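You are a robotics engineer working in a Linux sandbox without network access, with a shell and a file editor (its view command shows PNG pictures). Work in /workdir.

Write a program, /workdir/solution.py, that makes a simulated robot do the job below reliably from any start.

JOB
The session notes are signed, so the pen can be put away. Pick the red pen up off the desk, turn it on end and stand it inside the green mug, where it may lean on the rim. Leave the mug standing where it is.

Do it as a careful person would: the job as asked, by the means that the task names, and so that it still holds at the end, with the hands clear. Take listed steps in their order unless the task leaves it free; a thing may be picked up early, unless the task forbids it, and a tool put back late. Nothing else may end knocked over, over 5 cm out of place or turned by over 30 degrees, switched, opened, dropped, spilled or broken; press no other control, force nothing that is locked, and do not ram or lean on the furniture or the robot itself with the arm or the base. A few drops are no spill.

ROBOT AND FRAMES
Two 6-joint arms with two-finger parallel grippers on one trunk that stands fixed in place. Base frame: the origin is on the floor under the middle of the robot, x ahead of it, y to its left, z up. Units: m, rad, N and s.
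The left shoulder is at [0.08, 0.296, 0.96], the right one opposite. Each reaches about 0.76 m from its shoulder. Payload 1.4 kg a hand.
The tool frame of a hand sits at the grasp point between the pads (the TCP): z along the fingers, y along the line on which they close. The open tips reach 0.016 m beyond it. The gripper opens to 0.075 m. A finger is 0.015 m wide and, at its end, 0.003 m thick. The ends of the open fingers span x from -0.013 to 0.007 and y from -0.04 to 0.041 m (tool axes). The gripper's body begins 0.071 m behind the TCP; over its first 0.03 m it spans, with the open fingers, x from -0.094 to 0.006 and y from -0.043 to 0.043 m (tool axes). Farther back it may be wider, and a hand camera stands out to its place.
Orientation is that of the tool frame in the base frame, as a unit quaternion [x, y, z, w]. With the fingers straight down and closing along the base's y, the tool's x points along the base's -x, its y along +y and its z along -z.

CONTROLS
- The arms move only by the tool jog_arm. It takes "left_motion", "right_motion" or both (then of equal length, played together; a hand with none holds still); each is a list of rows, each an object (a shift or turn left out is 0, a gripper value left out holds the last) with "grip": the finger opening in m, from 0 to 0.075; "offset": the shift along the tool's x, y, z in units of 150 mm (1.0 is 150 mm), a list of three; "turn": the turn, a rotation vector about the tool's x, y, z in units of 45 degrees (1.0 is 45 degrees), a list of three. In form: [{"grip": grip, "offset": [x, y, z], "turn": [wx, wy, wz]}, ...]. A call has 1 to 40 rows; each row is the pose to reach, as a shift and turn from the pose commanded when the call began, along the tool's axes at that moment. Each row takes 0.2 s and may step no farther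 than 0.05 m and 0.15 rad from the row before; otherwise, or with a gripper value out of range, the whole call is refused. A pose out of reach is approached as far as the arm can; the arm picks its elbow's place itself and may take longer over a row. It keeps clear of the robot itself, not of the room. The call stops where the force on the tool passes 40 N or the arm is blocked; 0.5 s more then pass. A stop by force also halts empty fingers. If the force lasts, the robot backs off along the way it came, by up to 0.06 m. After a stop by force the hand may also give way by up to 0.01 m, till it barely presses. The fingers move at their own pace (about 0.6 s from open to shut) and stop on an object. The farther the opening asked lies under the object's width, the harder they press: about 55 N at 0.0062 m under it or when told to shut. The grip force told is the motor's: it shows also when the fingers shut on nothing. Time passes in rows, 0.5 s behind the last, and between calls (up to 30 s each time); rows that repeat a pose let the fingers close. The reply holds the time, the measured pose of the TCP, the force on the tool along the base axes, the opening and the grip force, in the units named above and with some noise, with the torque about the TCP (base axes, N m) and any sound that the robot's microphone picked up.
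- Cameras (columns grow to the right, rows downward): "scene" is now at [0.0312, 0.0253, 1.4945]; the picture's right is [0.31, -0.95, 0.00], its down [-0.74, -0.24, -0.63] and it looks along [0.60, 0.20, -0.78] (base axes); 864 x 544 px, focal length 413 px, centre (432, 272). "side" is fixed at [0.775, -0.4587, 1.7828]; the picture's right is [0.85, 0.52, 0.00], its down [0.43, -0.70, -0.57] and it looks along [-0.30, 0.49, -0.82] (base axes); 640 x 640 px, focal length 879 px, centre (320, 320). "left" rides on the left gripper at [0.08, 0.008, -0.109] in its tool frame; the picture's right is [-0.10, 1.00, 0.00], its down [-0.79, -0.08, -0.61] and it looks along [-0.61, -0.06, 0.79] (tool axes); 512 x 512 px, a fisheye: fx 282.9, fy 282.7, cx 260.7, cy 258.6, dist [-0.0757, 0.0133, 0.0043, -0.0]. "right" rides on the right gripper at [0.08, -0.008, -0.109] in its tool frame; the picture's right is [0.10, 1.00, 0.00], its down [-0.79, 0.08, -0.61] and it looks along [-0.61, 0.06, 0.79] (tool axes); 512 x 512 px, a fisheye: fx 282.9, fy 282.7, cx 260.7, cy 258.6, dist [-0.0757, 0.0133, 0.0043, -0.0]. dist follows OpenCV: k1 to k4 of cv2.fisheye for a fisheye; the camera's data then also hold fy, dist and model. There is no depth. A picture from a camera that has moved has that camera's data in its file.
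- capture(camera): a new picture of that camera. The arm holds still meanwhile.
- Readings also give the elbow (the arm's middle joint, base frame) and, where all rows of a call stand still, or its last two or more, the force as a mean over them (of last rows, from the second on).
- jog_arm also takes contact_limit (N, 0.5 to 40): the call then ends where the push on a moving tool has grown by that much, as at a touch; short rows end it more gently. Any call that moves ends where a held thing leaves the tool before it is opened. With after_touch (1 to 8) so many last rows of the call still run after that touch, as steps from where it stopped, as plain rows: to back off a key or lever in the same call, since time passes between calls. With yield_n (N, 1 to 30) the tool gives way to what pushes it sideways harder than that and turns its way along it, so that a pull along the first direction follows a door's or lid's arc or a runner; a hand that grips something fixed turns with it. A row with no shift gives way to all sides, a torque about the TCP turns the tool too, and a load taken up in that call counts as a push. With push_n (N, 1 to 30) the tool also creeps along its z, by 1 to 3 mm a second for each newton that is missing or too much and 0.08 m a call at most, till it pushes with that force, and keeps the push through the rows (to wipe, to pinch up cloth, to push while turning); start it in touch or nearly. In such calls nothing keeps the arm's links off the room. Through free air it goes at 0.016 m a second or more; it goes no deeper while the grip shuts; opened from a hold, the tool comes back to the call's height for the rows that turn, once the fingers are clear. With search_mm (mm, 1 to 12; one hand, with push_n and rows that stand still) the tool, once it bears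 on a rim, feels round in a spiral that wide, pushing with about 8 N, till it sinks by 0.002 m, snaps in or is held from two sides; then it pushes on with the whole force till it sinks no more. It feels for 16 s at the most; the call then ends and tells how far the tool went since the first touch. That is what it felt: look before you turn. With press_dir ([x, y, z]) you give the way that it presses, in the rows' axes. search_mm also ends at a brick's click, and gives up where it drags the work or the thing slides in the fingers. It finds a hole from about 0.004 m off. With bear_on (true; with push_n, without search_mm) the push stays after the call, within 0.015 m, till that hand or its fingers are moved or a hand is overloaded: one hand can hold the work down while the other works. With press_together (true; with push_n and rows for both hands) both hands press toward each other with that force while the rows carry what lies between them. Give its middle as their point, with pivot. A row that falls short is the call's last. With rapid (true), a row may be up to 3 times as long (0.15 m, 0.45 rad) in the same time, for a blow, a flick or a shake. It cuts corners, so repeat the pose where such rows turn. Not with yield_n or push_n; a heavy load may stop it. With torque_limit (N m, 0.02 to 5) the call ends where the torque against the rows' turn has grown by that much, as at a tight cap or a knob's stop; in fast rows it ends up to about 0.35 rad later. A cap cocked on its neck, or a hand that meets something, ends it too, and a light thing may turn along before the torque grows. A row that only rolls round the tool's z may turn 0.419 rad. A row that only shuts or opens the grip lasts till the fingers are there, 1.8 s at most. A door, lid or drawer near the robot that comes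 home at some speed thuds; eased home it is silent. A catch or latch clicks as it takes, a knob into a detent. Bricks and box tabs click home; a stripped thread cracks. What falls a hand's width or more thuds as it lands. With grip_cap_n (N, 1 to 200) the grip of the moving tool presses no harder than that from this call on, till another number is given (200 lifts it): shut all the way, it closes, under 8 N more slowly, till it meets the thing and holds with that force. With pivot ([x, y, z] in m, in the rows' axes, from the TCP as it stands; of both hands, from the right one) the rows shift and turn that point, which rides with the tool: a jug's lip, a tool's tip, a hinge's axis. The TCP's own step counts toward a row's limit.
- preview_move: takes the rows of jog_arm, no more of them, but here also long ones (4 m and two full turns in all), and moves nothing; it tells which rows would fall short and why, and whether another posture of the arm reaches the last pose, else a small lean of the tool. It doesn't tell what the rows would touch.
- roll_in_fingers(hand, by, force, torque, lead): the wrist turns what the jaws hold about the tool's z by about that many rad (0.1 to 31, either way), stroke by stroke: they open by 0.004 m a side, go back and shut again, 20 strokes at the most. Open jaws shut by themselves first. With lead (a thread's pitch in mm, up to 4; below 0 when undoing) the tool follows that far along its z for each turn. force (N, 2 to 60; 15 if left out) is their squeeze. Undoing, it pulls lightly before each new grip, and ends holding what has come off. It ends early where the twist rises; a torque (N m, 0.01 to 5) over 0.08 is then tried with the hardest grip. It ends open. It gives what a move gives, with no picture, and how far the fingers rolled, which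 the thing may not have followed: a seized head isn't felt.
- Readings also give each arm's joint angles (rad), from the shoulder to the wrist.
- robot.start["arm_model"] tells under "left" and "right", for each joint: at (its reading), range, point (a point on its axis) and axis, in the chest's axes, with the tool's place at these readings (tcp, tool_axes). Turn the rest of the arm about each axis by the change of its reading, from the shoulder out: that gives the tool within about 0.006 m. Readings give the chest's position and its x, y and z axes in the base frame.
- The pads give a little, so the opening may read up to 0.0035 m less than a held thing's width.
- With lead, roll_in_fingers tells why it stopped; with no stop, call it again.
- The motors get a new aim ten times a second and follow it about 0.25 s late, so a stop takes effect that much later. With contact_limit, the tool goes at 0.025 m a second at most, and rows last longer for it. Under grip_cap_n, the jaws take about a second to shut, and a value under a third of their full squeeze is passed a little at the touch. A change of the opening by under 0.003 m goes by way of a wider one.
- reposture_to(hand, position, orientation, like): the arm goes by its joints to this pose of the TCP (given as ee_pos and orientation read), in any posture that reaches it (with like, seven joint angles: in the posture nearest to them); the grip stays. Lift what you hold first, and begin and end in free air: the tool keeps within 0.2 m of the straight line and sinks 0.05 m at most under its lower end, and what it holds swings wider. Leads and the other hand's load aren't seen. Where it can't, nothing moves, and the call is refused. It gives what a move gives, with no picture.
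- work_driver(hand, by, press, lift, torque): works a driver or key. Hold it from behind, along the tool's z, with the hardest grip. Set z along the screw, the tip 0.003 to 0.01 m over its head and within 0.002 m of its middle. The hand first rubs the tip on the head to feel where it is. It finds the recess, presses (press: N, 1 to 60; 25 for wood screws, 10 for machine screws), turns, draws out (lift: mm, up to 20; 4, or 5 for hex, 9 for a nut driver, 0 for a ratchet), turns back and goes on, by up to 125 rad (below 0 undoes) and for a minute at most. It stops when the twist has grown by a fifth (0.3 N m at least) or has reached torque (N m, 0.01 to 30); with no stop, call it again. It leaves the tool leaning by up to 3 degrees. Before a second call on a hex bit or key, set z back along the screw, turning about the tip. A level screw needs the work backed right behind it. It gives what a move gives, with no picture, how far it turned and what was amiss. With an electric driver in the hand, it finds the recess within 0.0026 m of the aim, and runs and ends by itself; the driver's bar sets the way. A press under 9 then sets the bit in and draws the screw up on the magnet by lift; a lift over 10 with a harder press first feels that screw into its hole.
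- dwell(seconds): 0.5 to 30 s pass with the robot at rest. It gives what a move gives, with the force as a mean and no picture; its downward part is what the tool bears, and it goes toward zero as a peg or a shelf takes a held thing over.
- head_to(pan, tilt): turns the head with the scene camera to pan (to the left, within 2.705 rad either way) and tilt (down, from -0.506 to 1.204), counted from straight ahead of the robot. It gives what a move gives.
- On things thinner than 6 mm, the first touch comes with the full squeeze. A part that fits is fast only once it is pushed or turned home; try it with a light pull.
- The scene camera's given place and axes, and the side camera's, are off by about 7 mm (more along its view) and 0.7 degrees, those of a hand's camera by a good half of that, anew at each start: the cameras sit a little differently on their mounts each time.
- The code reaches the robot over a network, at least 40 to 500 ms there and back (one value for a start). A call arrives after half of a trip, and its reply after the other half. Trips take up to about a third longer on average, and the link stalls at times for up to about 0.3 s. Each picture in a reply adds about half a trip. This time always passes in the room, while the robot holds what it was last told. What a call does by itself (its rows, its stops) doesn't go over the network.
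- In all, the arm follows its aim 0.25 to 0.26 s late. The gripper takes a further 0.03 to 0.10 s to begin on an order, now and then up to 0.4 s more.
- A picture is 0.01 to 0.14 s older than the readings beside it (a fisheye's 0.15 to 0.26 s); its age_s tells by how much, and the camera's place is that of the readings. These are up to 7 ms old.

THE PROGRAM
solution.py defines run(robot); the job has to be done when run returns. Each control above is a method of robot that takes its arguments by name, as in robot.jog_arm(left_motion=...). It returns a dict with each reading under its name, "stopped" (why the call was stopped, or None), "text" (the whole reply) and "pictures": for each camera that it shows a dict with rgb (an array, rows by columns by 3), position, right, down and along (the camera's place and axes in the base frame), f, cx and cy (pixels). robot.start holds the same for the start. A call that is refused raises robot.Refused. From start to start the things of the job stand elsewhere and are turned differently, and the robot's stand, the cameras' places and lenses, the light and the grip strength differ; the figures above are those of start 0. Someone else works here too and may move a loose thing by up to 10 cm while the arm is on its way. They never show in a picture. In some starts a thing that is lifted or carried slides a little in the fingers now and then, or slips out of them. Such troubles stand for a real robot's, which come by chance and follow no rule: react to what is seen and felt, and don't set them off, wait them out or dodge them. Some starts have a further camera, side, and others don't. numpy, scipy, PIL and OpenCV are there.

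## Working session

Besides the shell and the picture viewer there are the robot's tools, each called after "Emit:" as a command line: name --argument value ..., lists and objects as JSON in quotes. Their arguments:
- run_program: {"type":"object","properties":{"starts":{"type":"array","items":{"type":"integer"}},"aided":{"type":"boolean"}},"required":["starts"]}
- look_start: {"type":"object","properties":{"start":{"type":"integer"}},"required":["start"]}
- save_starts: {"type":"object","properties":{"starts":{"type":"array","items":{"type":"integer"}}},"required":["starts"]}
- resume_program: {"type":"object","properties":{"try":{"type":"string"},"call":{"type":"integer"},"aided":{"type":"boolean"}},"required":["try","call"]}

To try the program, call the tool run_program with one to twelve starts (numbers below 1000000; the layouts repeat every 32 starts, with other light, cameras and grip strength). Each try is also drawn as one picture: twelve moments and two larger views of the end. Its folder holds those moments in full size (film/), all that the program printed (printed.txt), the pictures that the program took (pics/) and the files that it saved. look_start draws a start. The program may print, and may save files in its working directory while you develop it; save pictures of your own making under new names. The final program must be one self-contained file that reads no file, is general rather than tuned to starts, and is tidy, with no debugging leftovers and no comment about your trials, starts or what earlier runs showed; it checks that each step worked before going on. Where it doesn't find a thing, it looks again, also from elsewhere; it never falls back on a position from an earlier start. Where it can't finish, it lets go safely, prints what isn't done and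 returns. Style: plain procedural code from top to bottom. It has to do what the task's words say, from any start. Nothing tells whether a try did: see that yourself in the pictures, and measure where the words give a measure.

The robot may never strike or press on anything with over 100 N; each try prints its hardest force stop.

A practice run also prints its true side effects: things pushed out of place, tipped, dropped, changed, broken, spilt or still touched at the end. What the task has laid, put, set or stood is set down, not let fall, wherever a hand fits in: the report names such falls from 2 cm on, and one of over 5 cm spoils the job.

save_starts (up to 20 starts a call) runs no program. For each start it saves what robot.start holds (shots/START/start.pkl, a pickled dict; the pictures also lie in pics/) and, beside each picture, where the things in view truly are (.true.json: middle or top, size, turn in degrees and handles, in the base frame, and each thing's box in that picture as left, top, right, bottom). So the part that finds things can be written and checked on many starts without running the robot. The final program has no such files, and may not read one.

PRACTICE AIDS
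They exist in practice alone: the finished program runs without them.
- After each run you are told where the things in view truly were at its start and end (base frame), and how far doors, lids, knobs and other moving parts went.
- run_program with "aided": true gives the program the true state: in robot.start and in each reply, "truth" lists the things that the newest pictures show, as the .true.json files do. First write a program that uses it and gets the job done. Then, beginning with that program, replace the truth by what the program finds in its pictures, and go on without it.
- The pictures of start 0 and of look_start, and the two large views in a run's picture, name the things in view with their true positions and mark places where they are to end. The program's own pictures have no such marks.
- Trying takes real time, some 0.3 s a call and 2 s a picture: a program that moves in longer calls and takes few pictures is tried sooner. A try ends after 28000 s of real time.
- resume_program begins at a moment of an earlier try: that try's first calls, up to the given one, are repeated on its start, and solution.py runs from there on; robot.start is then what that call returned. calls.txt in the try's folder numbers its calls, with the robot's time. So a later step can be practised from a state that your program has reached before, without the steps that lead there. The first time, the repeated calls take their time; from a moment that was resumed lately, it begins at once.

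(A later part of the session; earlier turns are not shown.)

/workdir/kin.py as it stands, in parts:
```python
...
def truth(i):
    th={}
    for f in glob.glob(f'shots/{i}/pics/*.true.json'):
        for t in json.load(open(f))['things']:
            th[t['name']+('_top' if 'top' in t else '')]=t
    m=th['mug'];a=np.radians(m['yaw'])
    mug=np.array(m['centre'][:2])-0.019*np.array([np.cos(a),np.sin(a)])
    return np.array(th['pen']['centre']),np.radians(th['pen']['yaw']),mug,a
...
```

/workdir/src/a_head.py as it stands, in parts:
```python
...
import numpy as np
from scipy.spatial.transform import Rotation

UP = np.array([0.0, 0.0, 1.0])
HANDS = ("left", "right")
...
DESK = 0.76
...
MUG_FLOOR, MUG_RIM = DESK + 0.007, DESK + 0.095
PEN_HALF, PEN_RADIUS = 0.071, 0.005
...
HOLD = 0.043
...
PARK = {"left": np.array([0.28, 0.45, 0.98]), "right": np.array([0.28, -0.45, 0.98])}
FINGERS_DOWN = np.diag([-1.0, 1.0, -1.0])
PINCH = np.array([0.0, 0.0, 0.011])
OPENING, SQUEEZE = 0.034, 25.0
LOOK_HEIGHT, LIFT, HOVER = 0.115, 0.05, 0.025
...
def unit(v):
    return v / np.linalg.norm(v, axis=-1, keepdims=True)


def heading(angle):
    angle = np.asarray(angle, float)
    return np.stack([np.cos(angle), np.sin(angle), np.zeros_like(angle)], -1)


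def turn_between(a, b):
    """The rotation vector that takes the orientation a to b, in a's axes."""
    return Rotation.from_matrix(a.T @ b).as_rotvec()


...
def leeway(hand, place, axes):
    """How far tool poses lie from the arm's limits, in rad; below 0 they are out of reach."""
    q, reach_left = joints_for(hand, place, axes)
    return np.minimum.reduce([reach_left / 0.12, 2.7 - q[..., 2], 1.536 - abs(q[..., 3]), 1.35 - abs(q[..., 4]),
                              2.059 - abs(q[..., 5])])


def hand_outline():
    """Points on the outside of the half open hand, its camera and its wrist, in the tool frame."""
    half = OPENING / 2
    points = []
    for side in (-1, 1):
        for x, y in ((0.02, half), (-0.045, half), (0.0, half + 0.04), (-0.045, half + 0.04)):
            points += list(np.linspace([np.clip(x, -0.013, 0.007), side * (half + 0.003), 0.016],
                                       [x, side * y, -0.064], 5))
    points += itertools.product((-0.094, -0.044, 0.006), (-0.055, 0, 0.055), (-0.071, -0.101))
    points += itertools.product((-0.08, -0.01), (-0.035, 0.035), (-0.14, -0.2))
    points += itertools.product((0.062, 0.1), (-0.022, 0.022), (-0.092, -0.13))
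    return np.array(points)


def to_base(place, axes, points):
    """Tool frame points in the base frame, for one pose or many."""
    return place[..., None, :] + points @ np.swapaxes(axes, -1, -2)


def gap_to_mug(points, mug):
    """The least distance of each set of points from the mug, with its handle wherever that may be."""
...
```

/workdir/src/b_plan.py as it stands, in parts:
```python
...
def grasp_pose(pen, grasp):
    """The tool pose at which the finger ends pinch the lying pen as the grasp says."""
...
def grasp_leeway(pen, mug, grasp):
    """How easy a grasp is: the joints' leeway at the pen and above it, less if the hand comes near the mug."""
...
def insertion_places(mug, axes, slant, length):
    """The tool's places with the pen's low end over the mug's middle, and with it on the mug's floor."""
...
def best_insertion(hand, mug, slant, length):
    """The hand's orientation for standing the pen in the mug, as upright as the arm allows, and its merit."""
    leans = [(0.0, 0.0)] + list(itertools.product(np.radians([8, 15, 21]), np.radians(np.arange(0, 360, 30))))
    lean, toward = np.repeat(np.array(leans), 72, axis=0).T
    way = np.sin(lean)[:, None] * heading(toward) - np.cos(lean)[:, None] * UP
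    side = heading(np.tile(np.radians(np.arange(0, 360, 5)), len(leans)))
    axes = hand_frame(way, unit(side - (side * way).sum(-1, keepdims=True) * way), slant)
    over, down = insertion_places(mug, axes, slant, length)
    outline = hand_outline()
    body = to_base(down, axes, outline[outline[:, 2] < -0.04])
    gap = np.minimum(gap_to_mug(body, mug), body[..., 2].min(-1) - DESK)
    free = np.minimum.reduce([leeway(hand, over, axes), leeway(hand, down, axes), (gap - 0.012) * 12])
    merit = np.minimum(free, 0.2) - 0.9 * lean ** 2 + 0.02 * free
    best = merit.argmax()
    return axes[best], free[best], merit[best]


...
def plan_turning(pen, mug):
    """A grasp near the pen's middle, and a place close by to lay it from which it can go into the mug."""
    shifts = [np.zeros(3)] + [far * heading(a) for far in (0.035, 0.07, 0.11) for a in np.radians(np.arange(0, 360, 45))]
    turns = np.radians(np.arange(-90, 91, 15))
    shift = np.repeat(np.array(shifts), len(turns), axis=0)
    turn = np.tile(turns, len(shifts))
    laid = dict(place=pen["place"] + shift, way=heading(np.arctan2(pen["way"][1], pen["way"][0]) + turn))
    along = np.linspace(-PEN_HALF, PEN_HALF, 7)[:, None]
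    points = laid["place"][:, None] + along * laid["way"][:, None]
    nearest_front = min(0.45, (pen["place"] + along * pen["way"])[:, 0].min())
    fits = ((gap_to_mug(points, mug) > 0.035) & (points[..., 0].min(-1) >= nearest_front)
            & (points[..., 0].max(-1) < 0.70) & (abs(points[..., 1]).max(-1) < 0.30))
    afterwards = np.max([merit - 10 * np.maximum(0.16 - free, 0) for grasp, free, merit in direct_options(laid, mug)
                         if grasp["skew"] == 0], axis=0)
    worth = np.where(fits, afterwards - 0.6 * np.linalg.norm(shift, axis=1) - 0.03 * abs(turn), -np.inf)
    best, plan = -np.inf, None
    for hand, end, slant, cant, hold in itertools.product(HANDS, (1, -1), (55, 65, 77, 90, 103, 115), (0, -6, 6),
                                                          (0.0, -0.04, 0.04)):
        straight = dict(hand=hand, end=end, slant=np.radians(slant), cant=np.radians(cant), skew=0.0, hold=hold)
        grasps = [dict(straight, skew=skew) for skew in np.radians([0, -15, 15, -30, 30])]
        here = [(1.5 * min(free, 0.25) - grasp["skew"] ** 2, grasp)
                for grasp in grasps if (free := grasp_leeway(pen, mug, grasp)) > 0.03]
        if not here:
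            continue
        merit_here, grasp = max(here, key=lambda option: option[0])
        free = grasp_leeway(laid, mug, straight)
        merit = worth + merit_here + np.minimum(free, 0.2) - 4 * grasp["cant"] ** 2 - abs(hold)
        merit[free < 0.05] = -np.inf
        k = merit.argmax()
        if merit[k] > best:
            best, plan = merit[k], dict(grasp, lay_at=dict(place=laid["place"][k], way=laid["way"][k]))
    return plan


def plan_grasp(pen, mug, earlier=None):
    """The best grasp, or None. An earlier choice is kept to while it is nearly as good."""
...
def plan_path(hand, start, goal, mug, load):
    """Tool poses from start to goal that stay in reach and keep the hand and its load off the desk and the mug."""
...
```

```bash
cd /workdir; cat > t24.py <<'E'
exec(open('src/a_head.py').read()+open('src/b_plan.py').read())
from kin import truth
p,yaw,m,a=truth(24);print(p,m)
pen=dict(place=p,way=heading(yaw));mug=dict(place=np.array([*m,DESK]),handles=a+np.radians([-20,0,20]))
res=[]
for hand,end,slant,cant,hold,skew in itertools.product(HANDS,(1,-1),(50,55,65,77,90,103,115),(0,-6,6,-12,12),(0,-.05,-.04,.04,.05),(0,-15,15,-30,30,-40,40)):
    g=dict(hand=hand,end=end,slant=np.radians(slant),cant=np.radians(cant),skew=np.radians(skew),hold=hold)
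    P,R=grasp_pose(pen,g)
    res.append((round(grasp_leeway(pen,mug,g),2),hand,end,slant,cant,hold,skew,leeway(hand,P,R).round(2),gap_to_mug(to_base(P,R,hand_outline()),mug).round(3)))
res.sort(reverse=True)
for c in(0,6,12):
  for sk in (0,15,30,40):
    print(c,sk,*[r for r in res if abs(r[4])<=c and abs(r[6])<=sk][0])
E
python3 t24.py; python3 -c "
import cv2,numpy as np
cv2.imwrite('pics/a.png',np.hstack([cv2.imread(f'shots/{i}/pics/000_side.png') for i in (24,23)]))"
```

```text
[ 0.623 -0.003  0.765] [ 0.58092291 -0.10167095]
0 0 -0.14 right 1 65 0 0.05 0 0.1 0.0
0 15 -0.14 right 1 65 0 0.05 15 0.1 0.0
0 30 -0.03 left 1 50 0 0 -30 0.15 0.01
0 40 -0.0 left 1 50 0 0 -40 0.19 0.012
6 0 -0.14 right 1 65 6 0.05 0 0.07 0.0
6 15 -0.07 left 1 55 6 0 -15 -0.0 0.006
6 30 0.08 left 1 50 6 0 -30 0.21 0.019
6 40 0.11 left 1 50 6 0 -40 0.22 0.021
12 0 -0.09 right 1 55 12 0 0 -0.02 0.004
12 15 0.01 left 1 55 12 0 -15 0.11 0.013
12 30 0.17 left 1 50 12 0 -30 0.27 0.026
12 40 0.19 left 1 50 12 0 -40 0.24 0.031
```

View /workdir/pics/a.png

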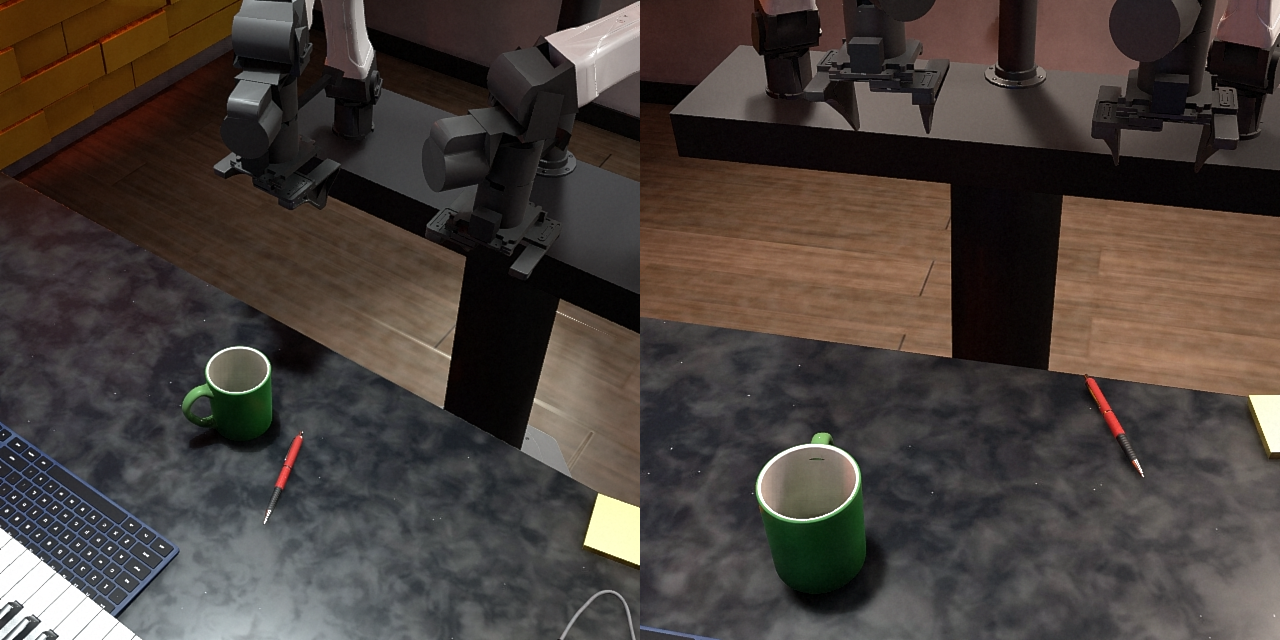

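```bash
cd /workdir; python3 - <<'E'
s=open('src/a_head.py').read()
s=s.replace('''    return np.array(points)


def to_base''','''    return np.array(points)


HAND = hand_outline()


def to_base''')
open('src/a_head.py','w').write(s)
s=open('src/b_plan.py').read()
s=s.replace("    outline = hand_outline()\n    body = to_base(down, axes, outline[outline[:, 2] < -0.04])","    body = to_base(down, axes, HAND[HAND[:, 2] < -0.04])").replace("hand_outline()","HAND")
s=s.replace("min(0.45, (pen","min(0.50, (pen")
s=s.replace('''    best, plan = -np.inf, None
    for hand, end, slant, cant, hold in itertools.product(HANDS, (1, -1), (55, 65, 77, 90, 103, 115), (0, -6, 6),
                                                          (0.0, -0.04, 0.04)):''','''    kept = np.argsort(-worth)[:120]
    laid, worth = {key: value[kept] for key, value in laid.items()}, worth[kept]
    best, plan = -np.inf, None
    for hand, end, slant, cant, hold in itertools.product(HANDS, (1, -1), (51, 57, 65, 77, 90, 103, 115),
                                                          (0, -6, 6, -12, 12, -18, 18), (0.0, -0.04, 0.04)):''')
s=s.replace('''- 4 * grasp["cant"] ** 2 - abs(hold)''','''- 3 * grasp["cant"] ** 2 - abs(hold)
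        merit -= 0.3 * max(0.0, np.radians(75) - grasp["slant"])''')
open('src/b_plan.py','w').write(s)
E
timeout 500 python3 -u t_plan.py 5 7 23 24 30 31 | sed 's/slant/sl/g;s/hold 0.043 //g;s/cant   0 //g;s/skew   0 //g'
cat > src/c_move.py <<'E'
# ---------------------------------------------------------------- moving

def tool_pose(job, hand):
    now = job["now"]
    return np.array(now[hand + "_ee_pos"]), Rotation.from_quat(now[hand + "_orientation"]).as_matrix()


def rows_through(start, poses, pace):
    """Rows of jog_arm through the poses, no farther than pace apart, counted from the commanded pose start."""
    poses = [start] + list(poses)
    steps = [max(np.linalg.norm(b[0] - a[0]) / pace, np.linalg.norm(turn_between(a[1], b[1])) / 0.11) + 1e-6
             for a, b in zip(poses, poses[1:])]
    marks = np.concatenate([[0], np.cumsum(steps)])
    count = int(np.ceil(marks[-1]))
    at = np.arange(1, count + 1) / count * marks[-1] * (1 - 1e-9)
    places = np.stack([np.interp(at, marks, column) for column in np.array([p for p, _ in poses]).T], -1)
    return list(zip(places, Slerp(marks, Rotation.from_matrix([axes for _, axes in poses]))(at).as_matrix()))


def jog(job, hand, poses, pace=0.03, grip=None, **options):
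    """Command the tool through the poses. Returns whether it went on to the last without a stop."""
    rows = rows_through(job["aim"][hand], poses, pace)
    for first in range(0, len(rows), 39):
        part = rows[first:first + 39]
        place, axes = job["aim"][hand]
        motion = [dict(offset=(axes.T @ (p - place) / 0.15).tolist(),
                       turn=(turn_between(axes, a) / (np.pi / 4)).tolist()) for p, a in part + part[-1:]]
        if grip is not None:
            motion[0]["grip"] = grip
        job["now"] = job["robot"].jog_arm(**{hand + "_motion": motion}, **options)
        read = tool_pose(job, hand)
        astray = np.linalg.norm(read[0] - part[-1][0]) > 0.035
        if job["now"]["stopped"] or astray or "push_n" in options:
            turned = np.linalg.norm(turn_between(axes, part[-1][1])) > 0.02
            job["aim"][hand] = (read[0], read[1] if turned else axes)
            return not (job["now"]["stopped"] or astray)
        job["aim"][hand] = part[-1]
    return True


def shift(job, hand, by, **options):
    place, axes = job["aim"][hand]
    return jog(job, hand, [(place + by, axes)], **options)


def settle(job, hand, goal, within):
    """Move the command on by what the soft joints leave missing, till the tool reads near the goal."""
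    for _ in range(4):
        place, axes = tool_pose(job, hand)
        missing, twist = goal[0] - place, turn_between(axes, goal[1])
        if np.linalg.norm(missing) < within and np.linalg.norm(twist) < 0.035:
            break
        aim = job["aim"][hand]
        if not jog(job, hand, [(aim[0] + missing, aim[1] @ Rotation.from_rotvec(twist).as_matrix())], pace=0.015):
            return False
    return np.linalg.norm(goal[0] - tool_pose(job, hand)[0]) < 0.015


def travel(job, hand, goal, mug, load=np.zeros((0, 3)), within=0.006, grip=None):
    """Take the tool through free air to the goal. Returns whether it got there."""
    path = plan_path(hand, job["aim"][hand], goal, mug, load)
    return jog(job, hand, path[1:], grip=grip) and settle(job, hand, goal, within)


def approach(job, hand, goal, within=0.003, pace=0.015, **options):
    """Take the tool straight to a goal close by. Returns whether it got there."""
    place, axes = tool_pose(job, hand)
    aim = job["aim"][hand]
    step = (aim[0] + goal[0] - place, aim[1] @ axes.T @ goal[1])
    return jog(job, hand, [step], pace=pace, **options) and settle(job, hand, goal, within)


def set_grip(job, hand, opening):
    job["now"] = job["robot"].jog_arm(**{hand + "_motion": [dict(grip=opening)]}, grip_cap_n=SQUEEZE)
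    return job["now"][hand + "_grip_width"]


def holds_pen(job, hand):
    return 0.005 < job["now"][hand + "_grip_width"] < 0.015


def press(job, hand, way, force, seconds):
    """Let the tool creep along way till it pushes with the force."""
    axes = job["aim"][hand][1]
    job["now"] = job["robot"].jog_arm(**{hand + "_motion": [dict(offset=[0, 0, 0])] * round(seconds / 0.2)},
                                      push_n=force, press_dir=(axes.T @ way).tolist())
    job["aim"][hand] = (tool_pose(job, hand)[0], axes)


def park(job, hand, mug):
    """Raise the hand and take it to its side, out of the head camera's view of the desk."""
    place = job["aim"][hand][0]
    if place[2] < MUG_RIM + 0.03:
        shift(job, hand, (MUG_RIM + 0.03 - place[2]) * UP)
    if np.linalg.norm(place - PARK[hand]) > 0.05:
        jog(job, hand, plan_path(hand, job["aim"][hand], (PARK[hand], FINGERS_DOWN), mug, np.zeros((0, 3)))[1:])


E
sed -i 's/from scipy.spatial.transform import Rotation$/from scipy.spatial.transform import Rotation, Slerp/' src/a_head.py
cat > src/z_aided.py <<'E'
import pickle
np.set_printoptions(precision=4,suppress=True,linewidth=200)
def snap(job,cam,tag):
    r=job['robot'].capture(camera=cam);job['n']=job.get('n',0)+1
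    T={t['name']:t for t in r.get('truth',[]) if 'centre' in t and t['name'] in('pen','mug','sticky notes')}
    pickle.dump(dict(pic=r['pictures'][cam],truth=T,state={k:v for k,v in job['now'].items() if k not in('truth','text')},tag=tag,cam=cam,grasp=job.get('grasp')),open('c%02d_%s_%s.pkl'%(job['n'],cam,tag),'wb'))
    return T
def tpen(T): return dict(place=np.array(T['pen']['centre']),way=heading(np.radians(T['pen']['yaw'])))
def tmug(T):
    a=np.radians(T['mug']['yaw']);c=np.array(T['mug']['centre'])-0.019*heading(a);c[2]=DESK
    return dict(place=c,handles=a+np.radians([-20,0,20]))
def log(job,h,tag,goal=None):
    p,R=tool_pose(job,h);n=job['now']
    print(tag,'t',n['t'],'p',p,'err',None if goal is None else ((p-goal)*1000).round(1),'aim',((job['aim'][h][0]-p)*1000).round(0),'F',n[h+'_contact_force'],'w',n[h+'_grip_width'],n['stopped'] and n['stopped'][:70])
def run(robot):
    job=dict(robot=robot,now=robot.start)
    job['aim']={h:tool_pose(job,h) for h in HANDS}
    mug=dict(place=np.array([2.,0,DESK]),handles=[])
    for h in HANDS: park(job,h,mug)
    job['now']=robot.head_to(pan=0.0,tilt=0.95)
    for attempt in range(3):
        T=snap(job,'scene','survey');pen=tpen(T);mug=tmug(T)
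        g=plan_grasp(pen,mug);h=g['hand'];job['grasp']=g
        print({k:(round(np.degrees(v)) if k in('slant','cant','skew') else v) for k,v in g.items()})
        P,R=grasp_pose(pen,g)
        travel(job,h,(P+LOOK_HEIGHT*UP,R),mug,grip=OPENING);log(job,h,'look',P+LOOK_HEIGHT*UP)
        T=snap(job,h,'look')
        if 'pen' in T and np.linalg.norm(tpen(T)['place']-pen['place'])>0.005:
            print('PEN MOVED',pen,tpen(T));park(job,h,mug);continue
        approach(job,h,(P+0.06*UP,R));log(job,h,'mid',P+.06*UP);snap(job,h,'mid')
        approach(job,h,(P+0.025*UP,R));log(job,h,'low',P+.025*UP);snap(job,h,'low')
        shift(job,h,-0.03*UP,pace=0.004,contact_limit=5);log(job,h,'contact',P)
        press(job,h,-UP,4,1.0);log(job,h,'press',P);snap(job,h,'touch')
        set_grip(job,h,0.017);log(job,h,'half',P)
        press(job,h,-UP,4,0.8);log(job,h,'press',P)
        set_grip(job,h,0.0);log(job,h,'shut',P)
        shift(job,h,(LIFT+0.005)*UP,pace=0.01);log(job,h,'lift',P+LIFT*UP)
        T=snap(job,h,'lift');print(T.get('pen'))
        if not holds_pen(job,h):
            print('MISSED');set_grip(job,h,OPENING);park(job,h,mug);continue
        w=np.array([-np.sin(g['slant']),0,np.cos(g['slant'])]);load=PINCH+np.linspace(-.03,PEN_HALF+g['hold']+.01,8)[:,None]*w
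        if 'lay_at' in g:
            P,R=grasp_pose(g['lay_at'],dict(g,skew=0.0))
            travel(job,h,(P+0.03*UP,R),mug,load);log(job,h,'over lay',P)
            shift(job,h,-0.035*UP,pace=0.004,contact_limit=5);log(job,h,'contact',P)
            press(job,h,-UP,3,0.8);log(job,h,'press',P)
            set_grip(job,h,OPENING);park(job,h,mug);continue
        L=PEN_HALF+HOLD
        R,free,_=best_insertion(h,mug,g['slant'],L);over,down=insertion_places(mug,R,g['slant'],L)
        print('lean',np.degrees(np.arccos(-(R@w)[2])),free)
        back=unit((R[:,2]-(R[:,2]@(R@w))*(R@w))*[1,1,0])
        travel(job,h,(over-0.06*back,R),mug,load);log(job,h,'pre',over-0.06*back)
        T=snap(job,h,'pre')
        if 'mug' in T and np.linalg.norm(tmug(T)['place']-mug['place'])>0.005:
            print('MUG MOVED',mug,tmug(T));mug=tmug(T)
            R,free,_=best_insertion(h,mug,g['slant'],L);over,down=insertion_places(mug,R,g['slant'],L)
        travel(job,h,(over,R),mug,load,within=0.003);log(job,h,'over',over)
        T=snap(job,h,'over');snap(job,'scene','over')
        p,Rm=tool_pose(job,h);print('pen pred',p+Rm@(PINCH+HOLD*w),Rm@w,T.get('pen'))
        if not holds_pen(job,h):
            print('LOST');set_grip(job,h,OPENING);park(job,h,mug);continue
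        mid=over+0.45*(down-over)
        approach(job,h,(mid,R));log(job,h,'in',mid);snap(job,h,'in')
        approach(job,h,(down+0.018*UP,R));log(job,h,'deep',down);snap(job,h,'deep')
        shift(job,h,-0.026*UP,pace=0.004,contact_limit=4);log(job,h,'contact',down)
        press(job,h,-UP,2,0.8);log(job,h,'press',down);T=snap(job,h,'floor');print(T.get('pen'))
        set_grip(job,h,OPENING);T=snap(job,h,'open');print(T.get('pen'))
        shift(job,h,0.07*UP,pace=0.012);snap(job,h,'after')
        park(job,h,mug);T=snap(job,'scene','end');print(T.get('pen'))
        break
E
cat src/a_head.py src/b_plan.py src/c_move.py src/z_aided.py > solution.py
```

```text
 5 3.7s l end  1 sl  77 hold 0.000 free 0.63 RELAY shift [0. 0.] turn 45 -> l end  1 sl -75 free 0.31  | lean  8 free 0.25 [-0.34  0.23 -0.03] path free 0.31 gap 0.014 low 0.057 xmin 0.45
 7 4.3s l end  1 sl  77 hold 0.000 free 0.30 RELAY shift [0. 0.] turn 30 -> l end  1 sl -75 free 0.33  | lean  0 free 0.24 [-0.04 -0.1   0.03] path free 0.11 gap 0.014 low 0.057 xmin 0.49
23 4.5s l end  1 sl  77 hold 0.000 free 0.38 RELAY shift [0. 0.] turn 30 -> l end  1 sl -75 free 0.41  | lean  8 free 0.17 [-0.15  0.12 -0.11] path free 0.08 gap 0.014 low 0.057 xmin 0.49
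24 3.8s l end  1 sl  51 cant  12 skew -30 hold 0.000 free 0.17 RELAY shift [-0.05  0.05] turn 0 -> r end  1 sl  62 cant  -6 free 0.25  | lean  0 free 0.20 [1.09 1.07 1.84] path free 0.00 gap 0.014 low 0.055 xmin 0.50
30 4.3s l end  1 sl  65 hold 0.000 free 0.39 RELAY shift [0. 0.] turn 45 -> l end  1 sl -65 free 0.35  | lean  0 free 0.33 [ 0.18 -0.13  0.06] path free 0.07 gap 0.014 low 0.055 xmin 0.51
31 3.7s l end  1 sl  51 hold 0.000 free 0.33 RELAY shift [-0.04  0.  ] turn 30 -> r end  1 sl  55 free 0.40  | lean  8 free 0.20 [ 0.95 -0.96 -1.85] path free 0.15 gap 0.014 low 0.057 xmin 0.50
```

Emit:
run_program --starts '[0,1]' --aided true

```text
start 0: the program crashed; ended at 8 s after 4 calls; force stops 0; side effects: none; picture: runs/005_start0/film.png
truly, at the start (base frame, m): pen middle [0.56, 0.171, 0.765], turned 109.0 degrees; mug top [0.66, 0.094, 0.767], turned -92.0 degrees; sticky notes middle [0.45, 0.41, 0.765], turned -78.0 degrees; mug middle [0.66, 0.076, 0.807], turned -92.0 degrees; headphone plug middle [0.651, 0.41, 0.767], turned -90.0 degrees
truly, at the end (base frame, m): pen middle [0.56, 0.171, 0.765], turned 109.0 degrees; mug top [0.66, 0.094, 0.767], turned -92.0 degrees; sticky notes middle [0.45, 0.41, 0.765], turned -78.0 degrees; headphone lead middle [0.535, 0.592, 0.765]; headphone plug middle [0.651, 0.41, 0.767], turned -90.0 degrees
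Traceback (most recent call last):
  File "solution.py", line 395, in run
    T=snap(job,'scene','survey');pen=tpen(T);mug=tmug(T)
                                                 ~~~~^^^
  File "solution.py", line 383, in tmug
    a=np.radians(T['mug']['yaw']);c=np.array(T['mug']['centre'])-0.019*heading(a);c[2]=DESK
                 ~^^^^^^^
KeyError: 'mug'

start 1: the program ran to its end; ended at 49 s after 41 calls; force stops 0; side effects: none; picture: runs/005_start1/film.png
truly, at the start (base frame, m): pen middle [0.494, -0.125, 0.765], turned -93.0 degrees; mug top [0.61, -0.258, 0.767], turned -105.0 degrees; mug middle [0.605, -0.275, 0.807], turned -105.0 degrees; sticky notes middle [0.5, 0.31, 0.765], turned -78.0 degrees
truly, at the end (base frame, m): pen middle [0.588, -0.245, 0.836], turned 156.0 degrees; sticky notes middle [0.5, 0.31, 0.765], turned -78.0 degrees; headphone lead middle [0.585, 0.492, 0.765]; mug middle [0.605, -0.275, 0.807], turned -105.0 degrees
truly, parts that move: space bar slides from 0 (shut) to 1 (open) mm: -0 at the start, -0 to -0 on the way, -0 at the end; control key slides from 0 (shut) to 1 (open) mm: -0 at the start, -0 to -0 on the way, -0 at the end; shift key slides from 0 (shut) to 1 (open) mm: -0 at the start, -0 to -0 on the way, -0 at the end; caps key slides from 0 (shut) to 1 (open) mm: -0 at the start, -0 to -0 on the way, -0 at the end; second control key slides from 0 (shut) to 1 (open) mm: -0 at the start, -0 to -0 on the way, -0 at the end; second shift key slides from 0 (shut) to 1 (open) mm: -0 at the start, -0 to -0 on the way, -0 at the end; tab key slides from 0 (shut) to 1 (open) mm: -0 at the start, -0 to -0 on the way, -0 at the end; enter key slides from 0 (shut) to 1 (open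) mm: -0 at the start, -0 to -0 on the way, -0 at the end
-2.] F [-9.6, -2.0, -1.1] w 0.0336 None
mid t 13.8 p [ 0.4903 -0.1724  0.8329] err [-1.2  0.7 -1.8] aim [-1.  2. -4.] F [-2.7, -0.3, 0.8] w 0.0336 None
low t 15.3 p [ 0.4933 -0.1717  0.801 ] err [1.8 1.4 1.3] aim [-3.  0. -6.] F [0.7, -0.5, 1.1] w 0.0336 None
contact t 17.6 p [ 0.4932 -0.1721  0.774 ] err [ 1.7  1.  -0.7] aim [0. 0. 0.] F [-0.7, 0.0, -0.9] w 0.0336 stopped in row 8 (right hand): the force on the tool changed by as muc
press t 19.2 p [ 0.4969 -0.172   0.7736] err [ 5.4  1.1 -1.1] aim [0. 0. 0.] F [-0.8, -0.7, 3.9] w 0.0336 None
half t 20.8 p [ 0.4967 -0.1705  0.7725] err [ 5.2  2.6 -2.2] aim [ 0. -1.  1.] F [-5.7, -1.9, 5.3] w 0.0186 None
press t 22.2 p [ 0.4983 -0.1706  0.7722] err [ 6.8  2.5 -2.5] aim [0. 0. 0.] F [-2.7, -0.8, 4.4] w 0.0168 None
shut t 23.3 p [ 0.4992 -0.1702  0.7719] err [ 7.7  2.9 -2.8] aim [-1. -0.  0.] F [-2.7, -1.4, 4.3] w 0.0081 None
lift t 25.3 p [ 0.4879 -0.1725  0.8036] err [ -3.6   0.6 -21.1] aim [10.  2. 24.] F [-2.3, 0.1, -2.4] w 0.0081 None
{'name': 'pen', 'centre': [0.49, -0.127, 0.795], 'size': [0.142, 0.012, 0.01], 'yaw': -90.0, 'tilt': 2, 'foot_top_z': [0.79, 0.801]}
lean 0.0 0.2269427097018555
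pre t 30.4 p [ 0.5738 -0.1958  1.    ] err [-1.3  0.5  0.8] aim [ 9.  2. 12.] F [-7.3, -6.7, -0.9] w 0.0081 None
over t 34.0 p [ 0.6045 -0.2485  1.0016] err [-0.6 -0.3  2.4] aim [ 9. -0. 17.] F [1.2, 1.2, 0.1] w 0.0081 None
pen pred [ 0.6095 -0.2568  0.9534] [ 0.0023  0.0034 -1.    ] {'name': 'pen', 'centre': [0.602, -0.254, 0.965], 'size': [0.142, 0.012, 0.01], 'yaw': 173.0, 'tilt': 91, 'foot_top_z': [0.893, 1.036]}
in t 36.8 p [ 0.6051 -0.249   0.9465] err [ 0.  -0.8 -1.8] aim [7. 0. 8.] F [-3.3, -1.8, 0.1] w 0.0081 None
deep t 38.2 p [ 0.6069 -0.2478  0.9055] err [ 1.8  0.4 19.3] aim [ 5. -0.  6.] F [-2.1, -1.1, 2.0] w 0.0081 None
contact t 39.5 p [ 0.6072 -0.2477  0.8975] err [ 2.1  0.5 11.3] aim [0. 0. 0.] F [2.8, 1.4, -0.5] w 0.0081 stopped in row 3 (right hand): the force on the tool changed by as muc
press t 40.9 p [ 0.6075 -0.2477  0.895 ] err [2.4 0.5 8.8] aim [0. 0. 0.] F [-3.7, -2.2, 1.8] w 0.0081 None
{'name': 'pen', 'centre': [0.605, -0.252, 0.858], 'size': [0.142, 0.012, 0.01], 'yaw': 179.0, 'tilt': 91, 'foot_top_z': [0.787, 0.93]}
{'name': 'pen', 'centre': [0.595, -0.252, 0.837], 'size': [0.142, 0.012, 0.01], 'yaw': 174.0, 'tilt': 95, 'foot_top_z': [0.766, 0.909]}
{'name': 'pen', 'centre': [0.588, -0.245, 0.836], 'size': [0.142, 0.012, 0.01], 'yaw': 156.0, 'tilt': 105, 'foot_top_z': [0.765, 0.906]}
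```

```bash
cd /workdir; python3 - <<'E'
s=open('src/z_aided.py').read()
s=s.replace("""    pickle.dump(dict(pic""","""    for t in r.get('truth',[]):
        if t['name']=='mug' and 'top' in t and 'mug' not in T:
            T['mug']=dict(centre=list(np.array(t['top'])+0.019*heading(np.radians(t['yaw']))),yaw=t['yaw'])
    pickle.dump(dict(pic""")
s=s.replace("""        shift(job,h,-0.03*UP,pace=0.004,contact_limit=5);log(job,h,'contact',P)
        press(job,h,-UP,4,1.0);log(job,h,'press',P);snap(job,h,'touch')
        set_grip(job,h,0.017);log(job,h,'half',P)
        press(job,h,-UP,4,0.8);log(job,h,'press',P)
""","""        for k in range(9):
            shift(job,h,-0.005*UP,pace=0.005);log(job,h,'step',P)
        snap(job,h,'touch')
        set_grip(job,h,0.017);log(job,h,'half',P)
""")
s=s.replace("""        shift(job,h,-0.026*UP,pace=0.004,contact_limit=4);log(job,h,'contact',down)
        press(job,h,-UP,2,0.8);log(job,h,'press',down);T=snap(job,h,'floor');print(T.get('pen'))
        set_grip(job,h,OPENING);""","""        for k in range(9):
            shift(job,h,-0.005*UP,pace=0.005);log(job,h,'step',down)
            print('    ',[(t['centre'],t['tilt'],t['foot_top_z'][0]) for t in job['now']['truth'] if t['name']=='pen'])
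        T=snap(job,h,'floor');print(T.get('pen'))
        set_grip(job,h,OPENING);log(job,h,'open',down);""")
s=s.replace("print(tag,'t',n['t'],'p',p,'err'","print(tag,'err'").replace("print(T.get('pen'))","print(short(T))").replace(",T.get('pen'))",",short(T))")
s=s.replace("def tpen(T)","def short(T):\n    t=T.get('pen');return t and (t['centre'],t['yaw'],t['tilt'],t['foot_top_z'])\ndef tpen(T)")
s=s.replace("def run(robot):","def run(robot):\n    import sys\n    sys.stdout=open('log.txt','w',buffering=1)")
open('src/z_aided.py','w').write(s)
E
cat src/a_head.py src/b_plan.py src/c_move.py src/z_aided.py > solution.py
```

```text
(no output)
```

Emit:
run_program --starts '[0,1]' --aided true

```text
start 0: the program ran to its end; ended at 117 s after 89 calls; force stops 0; side effects: none; picture: runs/006_start0/film.png
truly, at the start (base frame, m): pen middle [0.56, 0.171, 0.765], turned 109.0 degrees; mug top [0.66, 0.094, 0.767], turned -92.0 degrees; sticky notes middle [0.45, 0.41, 0.765], turned -78.0 degrees; mug middle [0.66, 0.076, 0.807], turned -92.0 degrees; headphone plug middle [0.651, 0.41, 0.767], turned -90.0 degrees
truly, at the end (base frame, m): pen middle [0.651, 0.105, 0.829], turned 147.0 degrees; mug top [0.66, 0.094, 0.767], turned -92.0 degrees; sticky notes middle [0.45, 0.41, 0.765], turned -78.0 degrees; headphone lead middle [0.535, 0.592, 0.765]; headphone plug middle [0.651, 0.41, 0.767], turned -90.0 degrees
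truly, parts that move: control key slides from 0 (shut) to 1 (open) mm: -0 at the start, -0 to -0 on the way, -0 at the end; fn key slides from 0 (shut) to 1 (open) mm: -0 at the start, -0 to -0 on the way, -0 at the end; shift key slides from 0 (shut) to 1 (open) mm: -0 at the start, -0 to -0 on the way, -0 at the end; caps key slides from 0 (shut) to 1 (open) mm: -0 at the start, -0 to -0 on the way, -0 at the end; alt key slides from 0 (shut) to 1 (open) mm: -0 at the start, -0 to -0 on the way, -0 at the end; letter z key slides from 0 (shut) to 1 (open) mm: -0 at the start, -0 to -0 on the way, -0 at the end; tab key slides from 0 (shut) to 1 (open) mm: -0 at the start, -0 to -0 on the way, -0 at the end; letter a key slides from 0 (shut) to 1 (open) mm: -0 at the start, -0 to -0 on the way, -0 at the end

start 1: the program ran to its end; ended at 91 s after 77 calls; force stops 0; side effects: none; picture: runs/006_start1/film.png
truly, at the start (base frame, m): pen middle [0.494, -0.125, 0.765], turned -93.0 degrees; mug top [0.61, -0.258, 0.767], turned -105.0 degrees; mug middle [0.605, -0.275, 0.807], turned -105.0 degrees; sticky notes middle [0.5, 0.31, 0.765], turned -78.0 degrees
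truly, at the end (base frame, m): pen middle [0.59, -0.245, 0.834], turned 147.0 degrees; sticky notes middle [0.5, 0.31, 0.765], turned -78.0 degrees; headphone lead middle [0.585, 0.492, 0.765]; mug middle [0.605, -0.275, 0.807], turned -105.0 degrees
truly, parts that move: space bar slides from 0 (shut) to 1 (open) mm: -0 at the start, -0 to -0 on the way, -0 at the end; control key slides from 0 (shut) to 1 (open) mm: -0 at the start, -0 to -0 on the way, -0 at the end; shift key slides from 0 (shut) to 1 (open) mm: -0 at the start, -0 to -0 on the way, -0 at the end; caps key slides from 0 (shut) to 1 (open) mm: -0 at the start, -0 to -0 on the way, -0 at the end; second control key slides from 0 (shut) to 1 (open) mm: -0 at the start, -0 to -0 on the way, -0 at the end; second shift key slides from 0 (shut) to 1 (open) mm: -0 at the start, -0 to -0 on the way, -0 at the end; tab key slides from 0 (shut) to 1 (open) mm: -0 at the start, -0 to -0 on the way, -0 at the end; enter key slides from 0 (shut) to 1 (open) mm: -0 at the start, -0 to -0 on the way, -0 at the end
```

```bash
cd /workdir; cat runs/006_start0/log.txt runs/006_start1/log.txt | sed 's/ None$//'
```

```text
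{'hand': 'left', 'end': -1, 'slant': -65, 'cant': 0, 'skew': 0, 'hold': 0.043}
look err [-1.4  1.7  1.8] aim [ 1. -2. -2.] F [-6.3, -0.4, 0.3] w 0.034
mid err [ 0.4  0.2 -0.2] aim [-2. -2. -6.] F [-0.4, 0.8, 0.5] w 0.034
low err [0.  0.  0.4] aim [-2. -2. -6.] F [-0.4, 0.7, 1.1] w 0.034
step err [ 0.1 -0.2 19.8] aim [-2. -2. -6.] F [-0.5, 0.5, 2.1] w 0.034
step err [ 0.4 -0.2 14.6] aim [-3. -2. -5.] F [-0.7, 0.3, 1.6] w 0.034
step err [ 0.9 -0.4 10. ] aim [-3. -2. -6.] F [-1.0, 0.6, 2.0] w 0.034
step err [0.4 0.2 5.1] aim [-3. -3. -6.] F [2.0, 0.8, 2.3] w 0.034
step err [ 0.3 -0.3  3.6] aim [-3. -2. -9.] F [-1.6, 0.6, 3.9] w 0.034
step err [ 0.3 -0.4  3.3] aim [ -3.  -2. -14.] F [-3.4, 0.2, 5.1] w 0.034
step err [ 0.4 -0.5  3.1] aim [ -3.  -2. -19.] F [-3.4, 0.9, 6.6] w 0.0338
step err [ 0.4 -0.4  2.7] aim [ -3.  -2. -24.] F [-5.6, 1.9, 8.8] w 0.0338
step err [ 0.6 -0.2  2.4] aim [ -3.  -2. -28.] F [-7.7, 2.1, 10.4] w 0.0338
half err [6.  1.  1.8] aim [ -8.  -3. -28.] F [-3.5, 3.9, 9.9] w 0.0169
shut err [9.3 1.1 2.1] aim [-12.  -3. -28.] F [-4.0, 2.7, 8.5] w 0.0082
lift err [ -2.4  -1.8 -25.6] aim [ 0. -1.  5.] F [3.5, 1.3, -0.8] w 0.0082
([0.557, 0.169, 0.783], 108.0, 59, [0.773, 0.793])
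lean 0.0 0.3338748719344268
pre err [ -49.8   45.7 -132.9] aim [0. 0. 0.] F [-0.6, -0.3, 0.2] w 0.0 stopped in row 11 (left hand): the held thing left the tool; the comma
over err [ 0.5  0.7 -1.7] aim [-3. -3. 15.] F [10.9, -1.0, 1.7] w 0.0
pen pred [0.6604 0.0947 0.9492] [-0.0011  0.0006 -1.    ] ([0.594, 0.165, 0.764], 84.0, 54, [0.756, 0.772])
LOST
{'hand': 'left', 'end': -1, 'slant': -65, 'cant': -6, 'skew': 12, 'hold': 0.043}
look err [ 0.4  3.  -0.8] aim [-0. -3.  1.] F [-1.7, -0.9, -0.8] w 0.034
mid err [-1.2 -0.1 -1.9] aim [ 1. -3. -1.] F [-4.2, 0.2, 1.1] w 0.034
low err [1.8 0.1 1.9] aim [-1. -3. -3.] F [-1.1, 0.3, 2.1] w 0.034
step err [ 1.6 -0.2 21.1] aim [-1. -3. -2.] F [-2.4, -0.2, 1.1] w 0.034
step err [ 2.3  0.  17. ] aim [-2. -3. -3.] F [0.1, 0.2, 1.7] w 0.034
step err [ 2.  -0.3 12.9] aim [-1. -3. -4.] F [0.6, 0.0, 1.3] w 0.034
step err [ 2.2 -0.4  7.2] aim [-2. -3. -3.] F [-4.5, -0.1, 2.8] w 0.034
step err [ 2.2 -0.4  6.3] aim [-2. -3. -7.] F [0.4, 0.3, 2.8] w 0.034
step err [ 2.2 -0.4  6. ] aim [ -2.  -3. -12.] F [-2.4, 0.5, 4.7] w 0.034
step err [ 2.2 -0.2  5.4] aim [ -2.  -3. -17.] F [-3.7, 1.2, 6.2] w 0.034
step err [ 2.1 -0.1  5. ] aim [ -1.  -3. -21.] F [-5.9, 2.1, 7.4] w 0.034
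step err [2.1 0.1 4.5] aim [ -1.  -3. -26.] F [-5.4, 1.1, 8.3] w 0.034
half err [ 0.7 -0.3  3.8] aim [ -0.  -3. -25.] F [2.1, 3.8, 7.8] w 0.0188
shut err [ 3.9 -1.3  3.4] aim [ -3.  -2. -25.] F [-3.0, 2.7, 6.2] w 0.0078
lift err [ -5.5  -2.6 -32.1] aim [ 6. -1. 16.] F [4.4, 1.4, -3.3] w 0.0078
([0.597, 0.162, 0.774], 95.0, 56, [0.764, 0.784])
lean 0.0 0.3338748719344268
pre err [0.6 0.  1.5] aim [-3. -3. 13.] F [2.4, 0.6, -0.7] w 0.0078
over err [ 0.5 -0.4 -4.6] aim [-4. -2. 16.] F [3.3, 0.5, -0.9] w 0.0078
pen pred [0.6602 0.0936 0.9463] [-0.0065  0.002  -1.    ] ([0.665, 0.093, 0.935], 104.0, 90, [0.864, 1.006])
in err [-0.6  0.2 -0.2] aim [ 0. -1. -0.] F [-6.4, 1.2, 0.5] w 0.0078
deep err [ 0.9 -0.6 19.9] aim [-1. -0. -2.] F [-0.5, 0.0, 1.6] w 0.0078
step err [ 1.2 -0.2 15.6] aim [-1. -1. -3.] F [0.1, -0.3, 2.0] w 0.0078
     [([0.666, 0.092, 0.843], 91, 0.772)]
step err [ 0.9 -0.2 10.4] aim [-1. -1. -3.] F [0.0, 0.8, 1.6] w 0.0078
     [([0.666, 0.092, 0.838], 91, 0.767)]
step err [ 2.5 -0.3 10.2] aim [-2. -1. -7.] F [-2.1, 1.1, 2.1] w 0.0078
     [([0.668, 0.092, 0.838], 91, 0.767)]
step err [ 4.2 -1.1  9.7] aim [ -4.   0. -12.] F [-0.9, 1.3, 4.5] w 0.0078
     [([0.671, 0.091, 0.838], 92, 0.767)]
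step err [ 5.  -1.5  9.1] aim [ -5.   1. -16.] F [-4.4, 0.7, 3.9] w 0.0078
     [([0.672, 0.09, 0.838], 92, 0.767)]
step err [ 6.1 -1.9  9.1] aim [ -6.   1. -21.] F [-2.5, 0.3, 5.3] w 0.0078
     [([0.673, 0.089, 0.838], 93, 0.767)]
step err [ 7.5 -3.3  8.4] aim [ -7.   2. -26.] F [0.0, 0.6, 4.3] w 0.008
     [([0.675, 0.089, 0.838], 93, 0.767)]
step err [ 8.8 -4.2  8.4] aim [ -9.   3. -31.] F [-2.9, 1.2, 7.0] w 0.008
     [([0.676, 0.088, 0.838], 93, 0.767)]
step err [10.4 -5.3  7.6] aim [0. 0. 0.] F [-1.5, 0.9, 6.0] w 0.008
     [([0.677, 0.086, 0.838], 93, 0.767)]
([0.677, 0.086, 0.838], 168.0, 93, [0.767, 0.909])
open err [  6.1  -2.9 -12.4] aim [ 4. -2. 20.] F [-1.1, -0.5, 1.9] w 0.0338
([0.651, 0.105, 0.829], 147.0, 112, [0.764, 0.895])
([0.651, 0.105, 0.829], 147.0, 113, [0.764, 0.894])
{'hand': 'right', 'end': -1, 'slant': 62, 'cant': 0, 'skew': 0, 'hold': 0.043}
look err [-0.5 -2.9  3.1] aim [ 0.  3. -3.] F [0.8, 0.0, 1.1] w 0.0336
mid err [1.3 0.8 0.2] aim [-1.  2. -3.] F [-5.7, -0.2, 1.1] w 0.0336
low err [-1.5 -0.  -2.3] aim [-2.  1. -4.] F [-3.0, 0.0, 0.2] w 0.0336
step err [-1.1  0.6 19.2] aim [-2.  1. -5.] F [-2.2, -0.2, 1.3] w 0.0336
step err [-0.3  0.1 14.5] aim [-3.  1. -6.] F [-1.4, -0.3, 1.6] w 0.0336
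step err [0.4 0.3 9.6] aim [-4.  1. -6.] F [-0.1, 0.3, 1.4] w 0.0336
step err [-0.1 -0.1  4.7] aim [-3.  1. -6.] F [-0.2, -0.1, 1.6] w 0.0336
step err [-0.1  0.4  0.1] aim [-3.  1. -6.] F [0.0, -0.2, 1.9] w 0.0336
step err [-0.1  0.2 -1. ] aim [ -3.   1. -10.] F [-2.9, -0.9, 4.3] w 0.0336
step err [-0.1 -0.  -1. ] aim [ -3.   1. -15.] F [-4.0, -0.3, 6.9] w 0.0336
step err [-0.1  0.2 -1.1] aim [ -3.   1. -20.] F [-3.0, -1.7, 7.7] w 0.0336
step err [-0.2  0.4 -1.2] aim [ -3.   1. -25.] F [-4.6, -0.6, 11.0] w 0.0336
half err [-4.5  0.7 -1.8] aim [  1.   1. -24.] F [-6.1, -2.3, 10.5] w 0.0191
shut err [-10.1   0.6  -2.3] aim [  7.   1. -24.] F [-7.3, -2.1, 10.9] w 0.0
lift err [ -7.4  -0.  -29.6] aim [4. 1. 9.] F [0.0, 0.3, -1.6] w 0.0
([0.545, -0.064, 0.765], -94.0, 0, [0.76, 0.77])
MISSED
{'hand': 'right', 'end': -1, 'slant': 62, 'cant': 0, 'skew': -12, 'hold': 0.043}
look err [-0.3 -2.6  2.6] aim [ 0.  3. -3.] F [-9.7, -2.5, -2.3] w 0.0339
mid err [ 0.3  1.  -0.2] aim [-4.  1. -7.] F [0.5, -0.3, 1.0] w 0.0339
low err [-0.6 -0.2  0.9] aim [-3.  1. -8.] F [4.4, 1.3, 0.2] w 0.0339
step err [-0.9  0.2 21. ] aim [-3.  1. -8.] F [-0.8, 0.1, 1.5] w 0.0339
step err [-1.2  0.1 14.8] aim [-3.  1. -7.] F [-1.8, -0.3, 1.2] w 0.0339
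step err [-1.   0.3  8.9] aim [-3.  1. -6.] F [1.2, -0.4, 2.3] w 0.0339
step err [-0.4  0.7  5.9] aim [-3.  0. -8.] F [0.6, -0.8, 1.4] w 0.0339
step err [-0.2  0.6  1.2] aim [-4.  0. -8.] F [0.5, 0.1, 2.3] w 0.0339
step err [-0.4  0.2 -3. ] aim [-3.  1. -9.] F [-1.2, -0.1, 1.7] w 0.0339
step err [-0.5  0.3 -3.1] aim [ -3.   1. -14.] F [-1.1, -0.5, 4.8] w 0.0339
step err [-0.5  0.2 -3.2] aim [ -3.   1. -19.] F [-2.0, -0.9, 6.2] w 0.0342
step err [-0.5  0.2 -3.3] aim [ -3.   1. -24.] F [-2.0, -1.2, 9.1] w 0.0342
half err [-1.7  1.2 -3.6] aim [ -2.  -0. -24.] F [3.1, -0.5, 8.5] w 0.0186
shut err [ 2.1  3.6 -4.5] aim [ -6.  -3. -23.] F [-3.9, -1.8, 5.5] w 0.0081
lift err [ -7.2   0.3 -32.2] aim [ 3.  1. 10.] F [0.0, 0.5, -2.0] w 0.0081
([0.543, -0.066, 0.785], -103.0, 1, [0.779, 0.791])
lean 0.0 0.2269427097018555
pre err [-0.5 -1.5  1.4] aim [ 0.  2. -1.] F [-6.3, -5.7, -0.5] w 0.0081
over err [-0.2  0.4 -2.7] aim [-1. -1. 11.] F [1.8, 1.5, -1.5] w 0.0081
pen pred [ 0.6097 -0.2561  0.9483] [-0.0031  0.0017 -1.    ] ([0.603, -0.254, 0.959], 150.0, 93, [0.888, 1.03])
in err [-0.9 -0.6 -1.1] aim [-0. -1. -4.] F [0.7, 1.1, 1.9] w 0.0081
deep err [ 0.9  0.4 19.6] aim [-1. -1. -6.] F [1.0, 0.4, 2.8] w 0.0081
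step err [ 1.7  0.4 14.2] aim [-2. -1. -5.] F [-1.0, -0.1, 1.0] w 0.0081
     [([0.605, -0.254, 0.863], 93, 0.792)]
step err [1.4 0.3 9.7] aim [-2. -1. -6.] F [0.4, 0.8, 0.9] w 0.0081
     [([0.604, -0.254, 0.859], 93, 0.787)]
step err [1.6 0.5 4.6] aim [-2. -1. -6.] F [-0.7, 1.2, 1.9] w 0.0081
     [([0.605, -0.254, 0.854], 93, 0.782)]
step err [1.1 0.4 0.1] aim [-1. -1. -6.] F [0.0, 0.9, 0.7] w 0.0081
     [([0.604, -0.254, 0.849], 93, 0.778)]
step err [ 1.2  0.2 -5.1] aim [-2. -1. -6.] F [0.1, -0.1, 2.0] w 0.0081
     [([0.604, -0.254, 0.844], 93, 0.772)]
step err [  1.3   0.3 -10.5] aim [-2. -1. -6.] F [-2.0, -0.9, 1.4] w 0.0081
     [([0.604, -0.254, 0.838], 93, 0.767)]
step err [  1.5   0.2 -11.2] aim [ -2.  -1. -10.] F [-2.8, -1.0, 3.8] w 0.0081
     [([0.605, -0.254, 0.838], 93, 0.767)]
step err [  1.7  -0.1 -11.5] aim [ -2.  -1. -15.] F [-2.1, -1.9, 4.4] w 0.0081
     [([0.605, -0.254, 0.838], 94, 0.766)]
step err [  1.7   0.3 -12.1] aim [ -2.  -1. -19.] F [-2.8, -1.2, 4.8] w 0.0081
     [([0.605, -0.254, 0.838], 94, 0.766)]
([0.605, -0.254, 0.838], 145.0, 94, [0.766, 0.909])
open err [  1.    0.2 -16.9] aim [ -1.  -1. -14.] F [-3.3, -1.3, 2.9] w 0.0342
([0.591, -0.244, 0.834], 146.0, 107, [0.765, 0.904])
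([0.59, -0.245, 0.834], 147.0, 106, [0.765, 0.904])
```

```bash
cd /workdir; cat > mont.py <<'E'
import sys,glob,pickle,cv2,numpy as np
# usage: mont.py cols size files...
cols=int(sys.argv[1]);size=int(sys.argv[2]);ims=[]
for f in sys.argv[3:]:
    if f.endswith('.pkl'):
        d=pickle.load(open(f,'rb'));im=np.ascontiguousarray(d['pic']['rgb'][...,::-1])
    else: im=cv2.imread(f)
    if im.shape[1]==864: im=im[80:400,272:592]
    im=cv2.resize(im,(size,size),interpolation=cv2.INTER_AREA if im.shape[0]>size else cv2.INTER_CUBIC)
    cv2.putText(im,f.replace('runs/','').replace('start','s').replace('.pkl',''),(3,14),0,0.42,(0,255,255),1);ims.append(im)
while len(ims)%cols: ims.append(ims[0]*0)
cv2.imwrite('pics/a.png',np.vstack([np.hstack(ims[i:i+cols]) for i in range(0,len(ims),cols)]))
E
ls runs/006_start1/*.pkl | xargs -n1 basename | tr '\n' ' '; A=runs/006_start0; B=runs/006_start1
python3 mont.py 5 380 $B/c02* $B/c04* $B/c05* $B/c06* $B/c07* $A/c02* $A/c04* $A/c05* $A/c06* $A/c15* $A/c16* $A/c17* $A/c18* $A/c19* $A/c21* $B/c13* $B/c14* $B/c15* $B/c16* $B/c20*
```

```text
c01_scene_survey.pkl c02_right_look.pkl c03_right_mid.pkl c04_right_low.pkl c05_right_touch.pkl c06_right_lift.pkl c07_scene_survey.pkl c08_right_look.pkl c09_right_mid.pkl c10_right_low.pkl c11_right_touch.pkl c12_right_lift.pkl c13_right_pre.pkl c14_right_over.pkl c15_scene_over.pkl c16_right_in.pkl c17_right_deep.pkl c18_right_floor.pkl c19_right_open.pkl c20_right_after.pkl c21_scene_end.pkl 
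```

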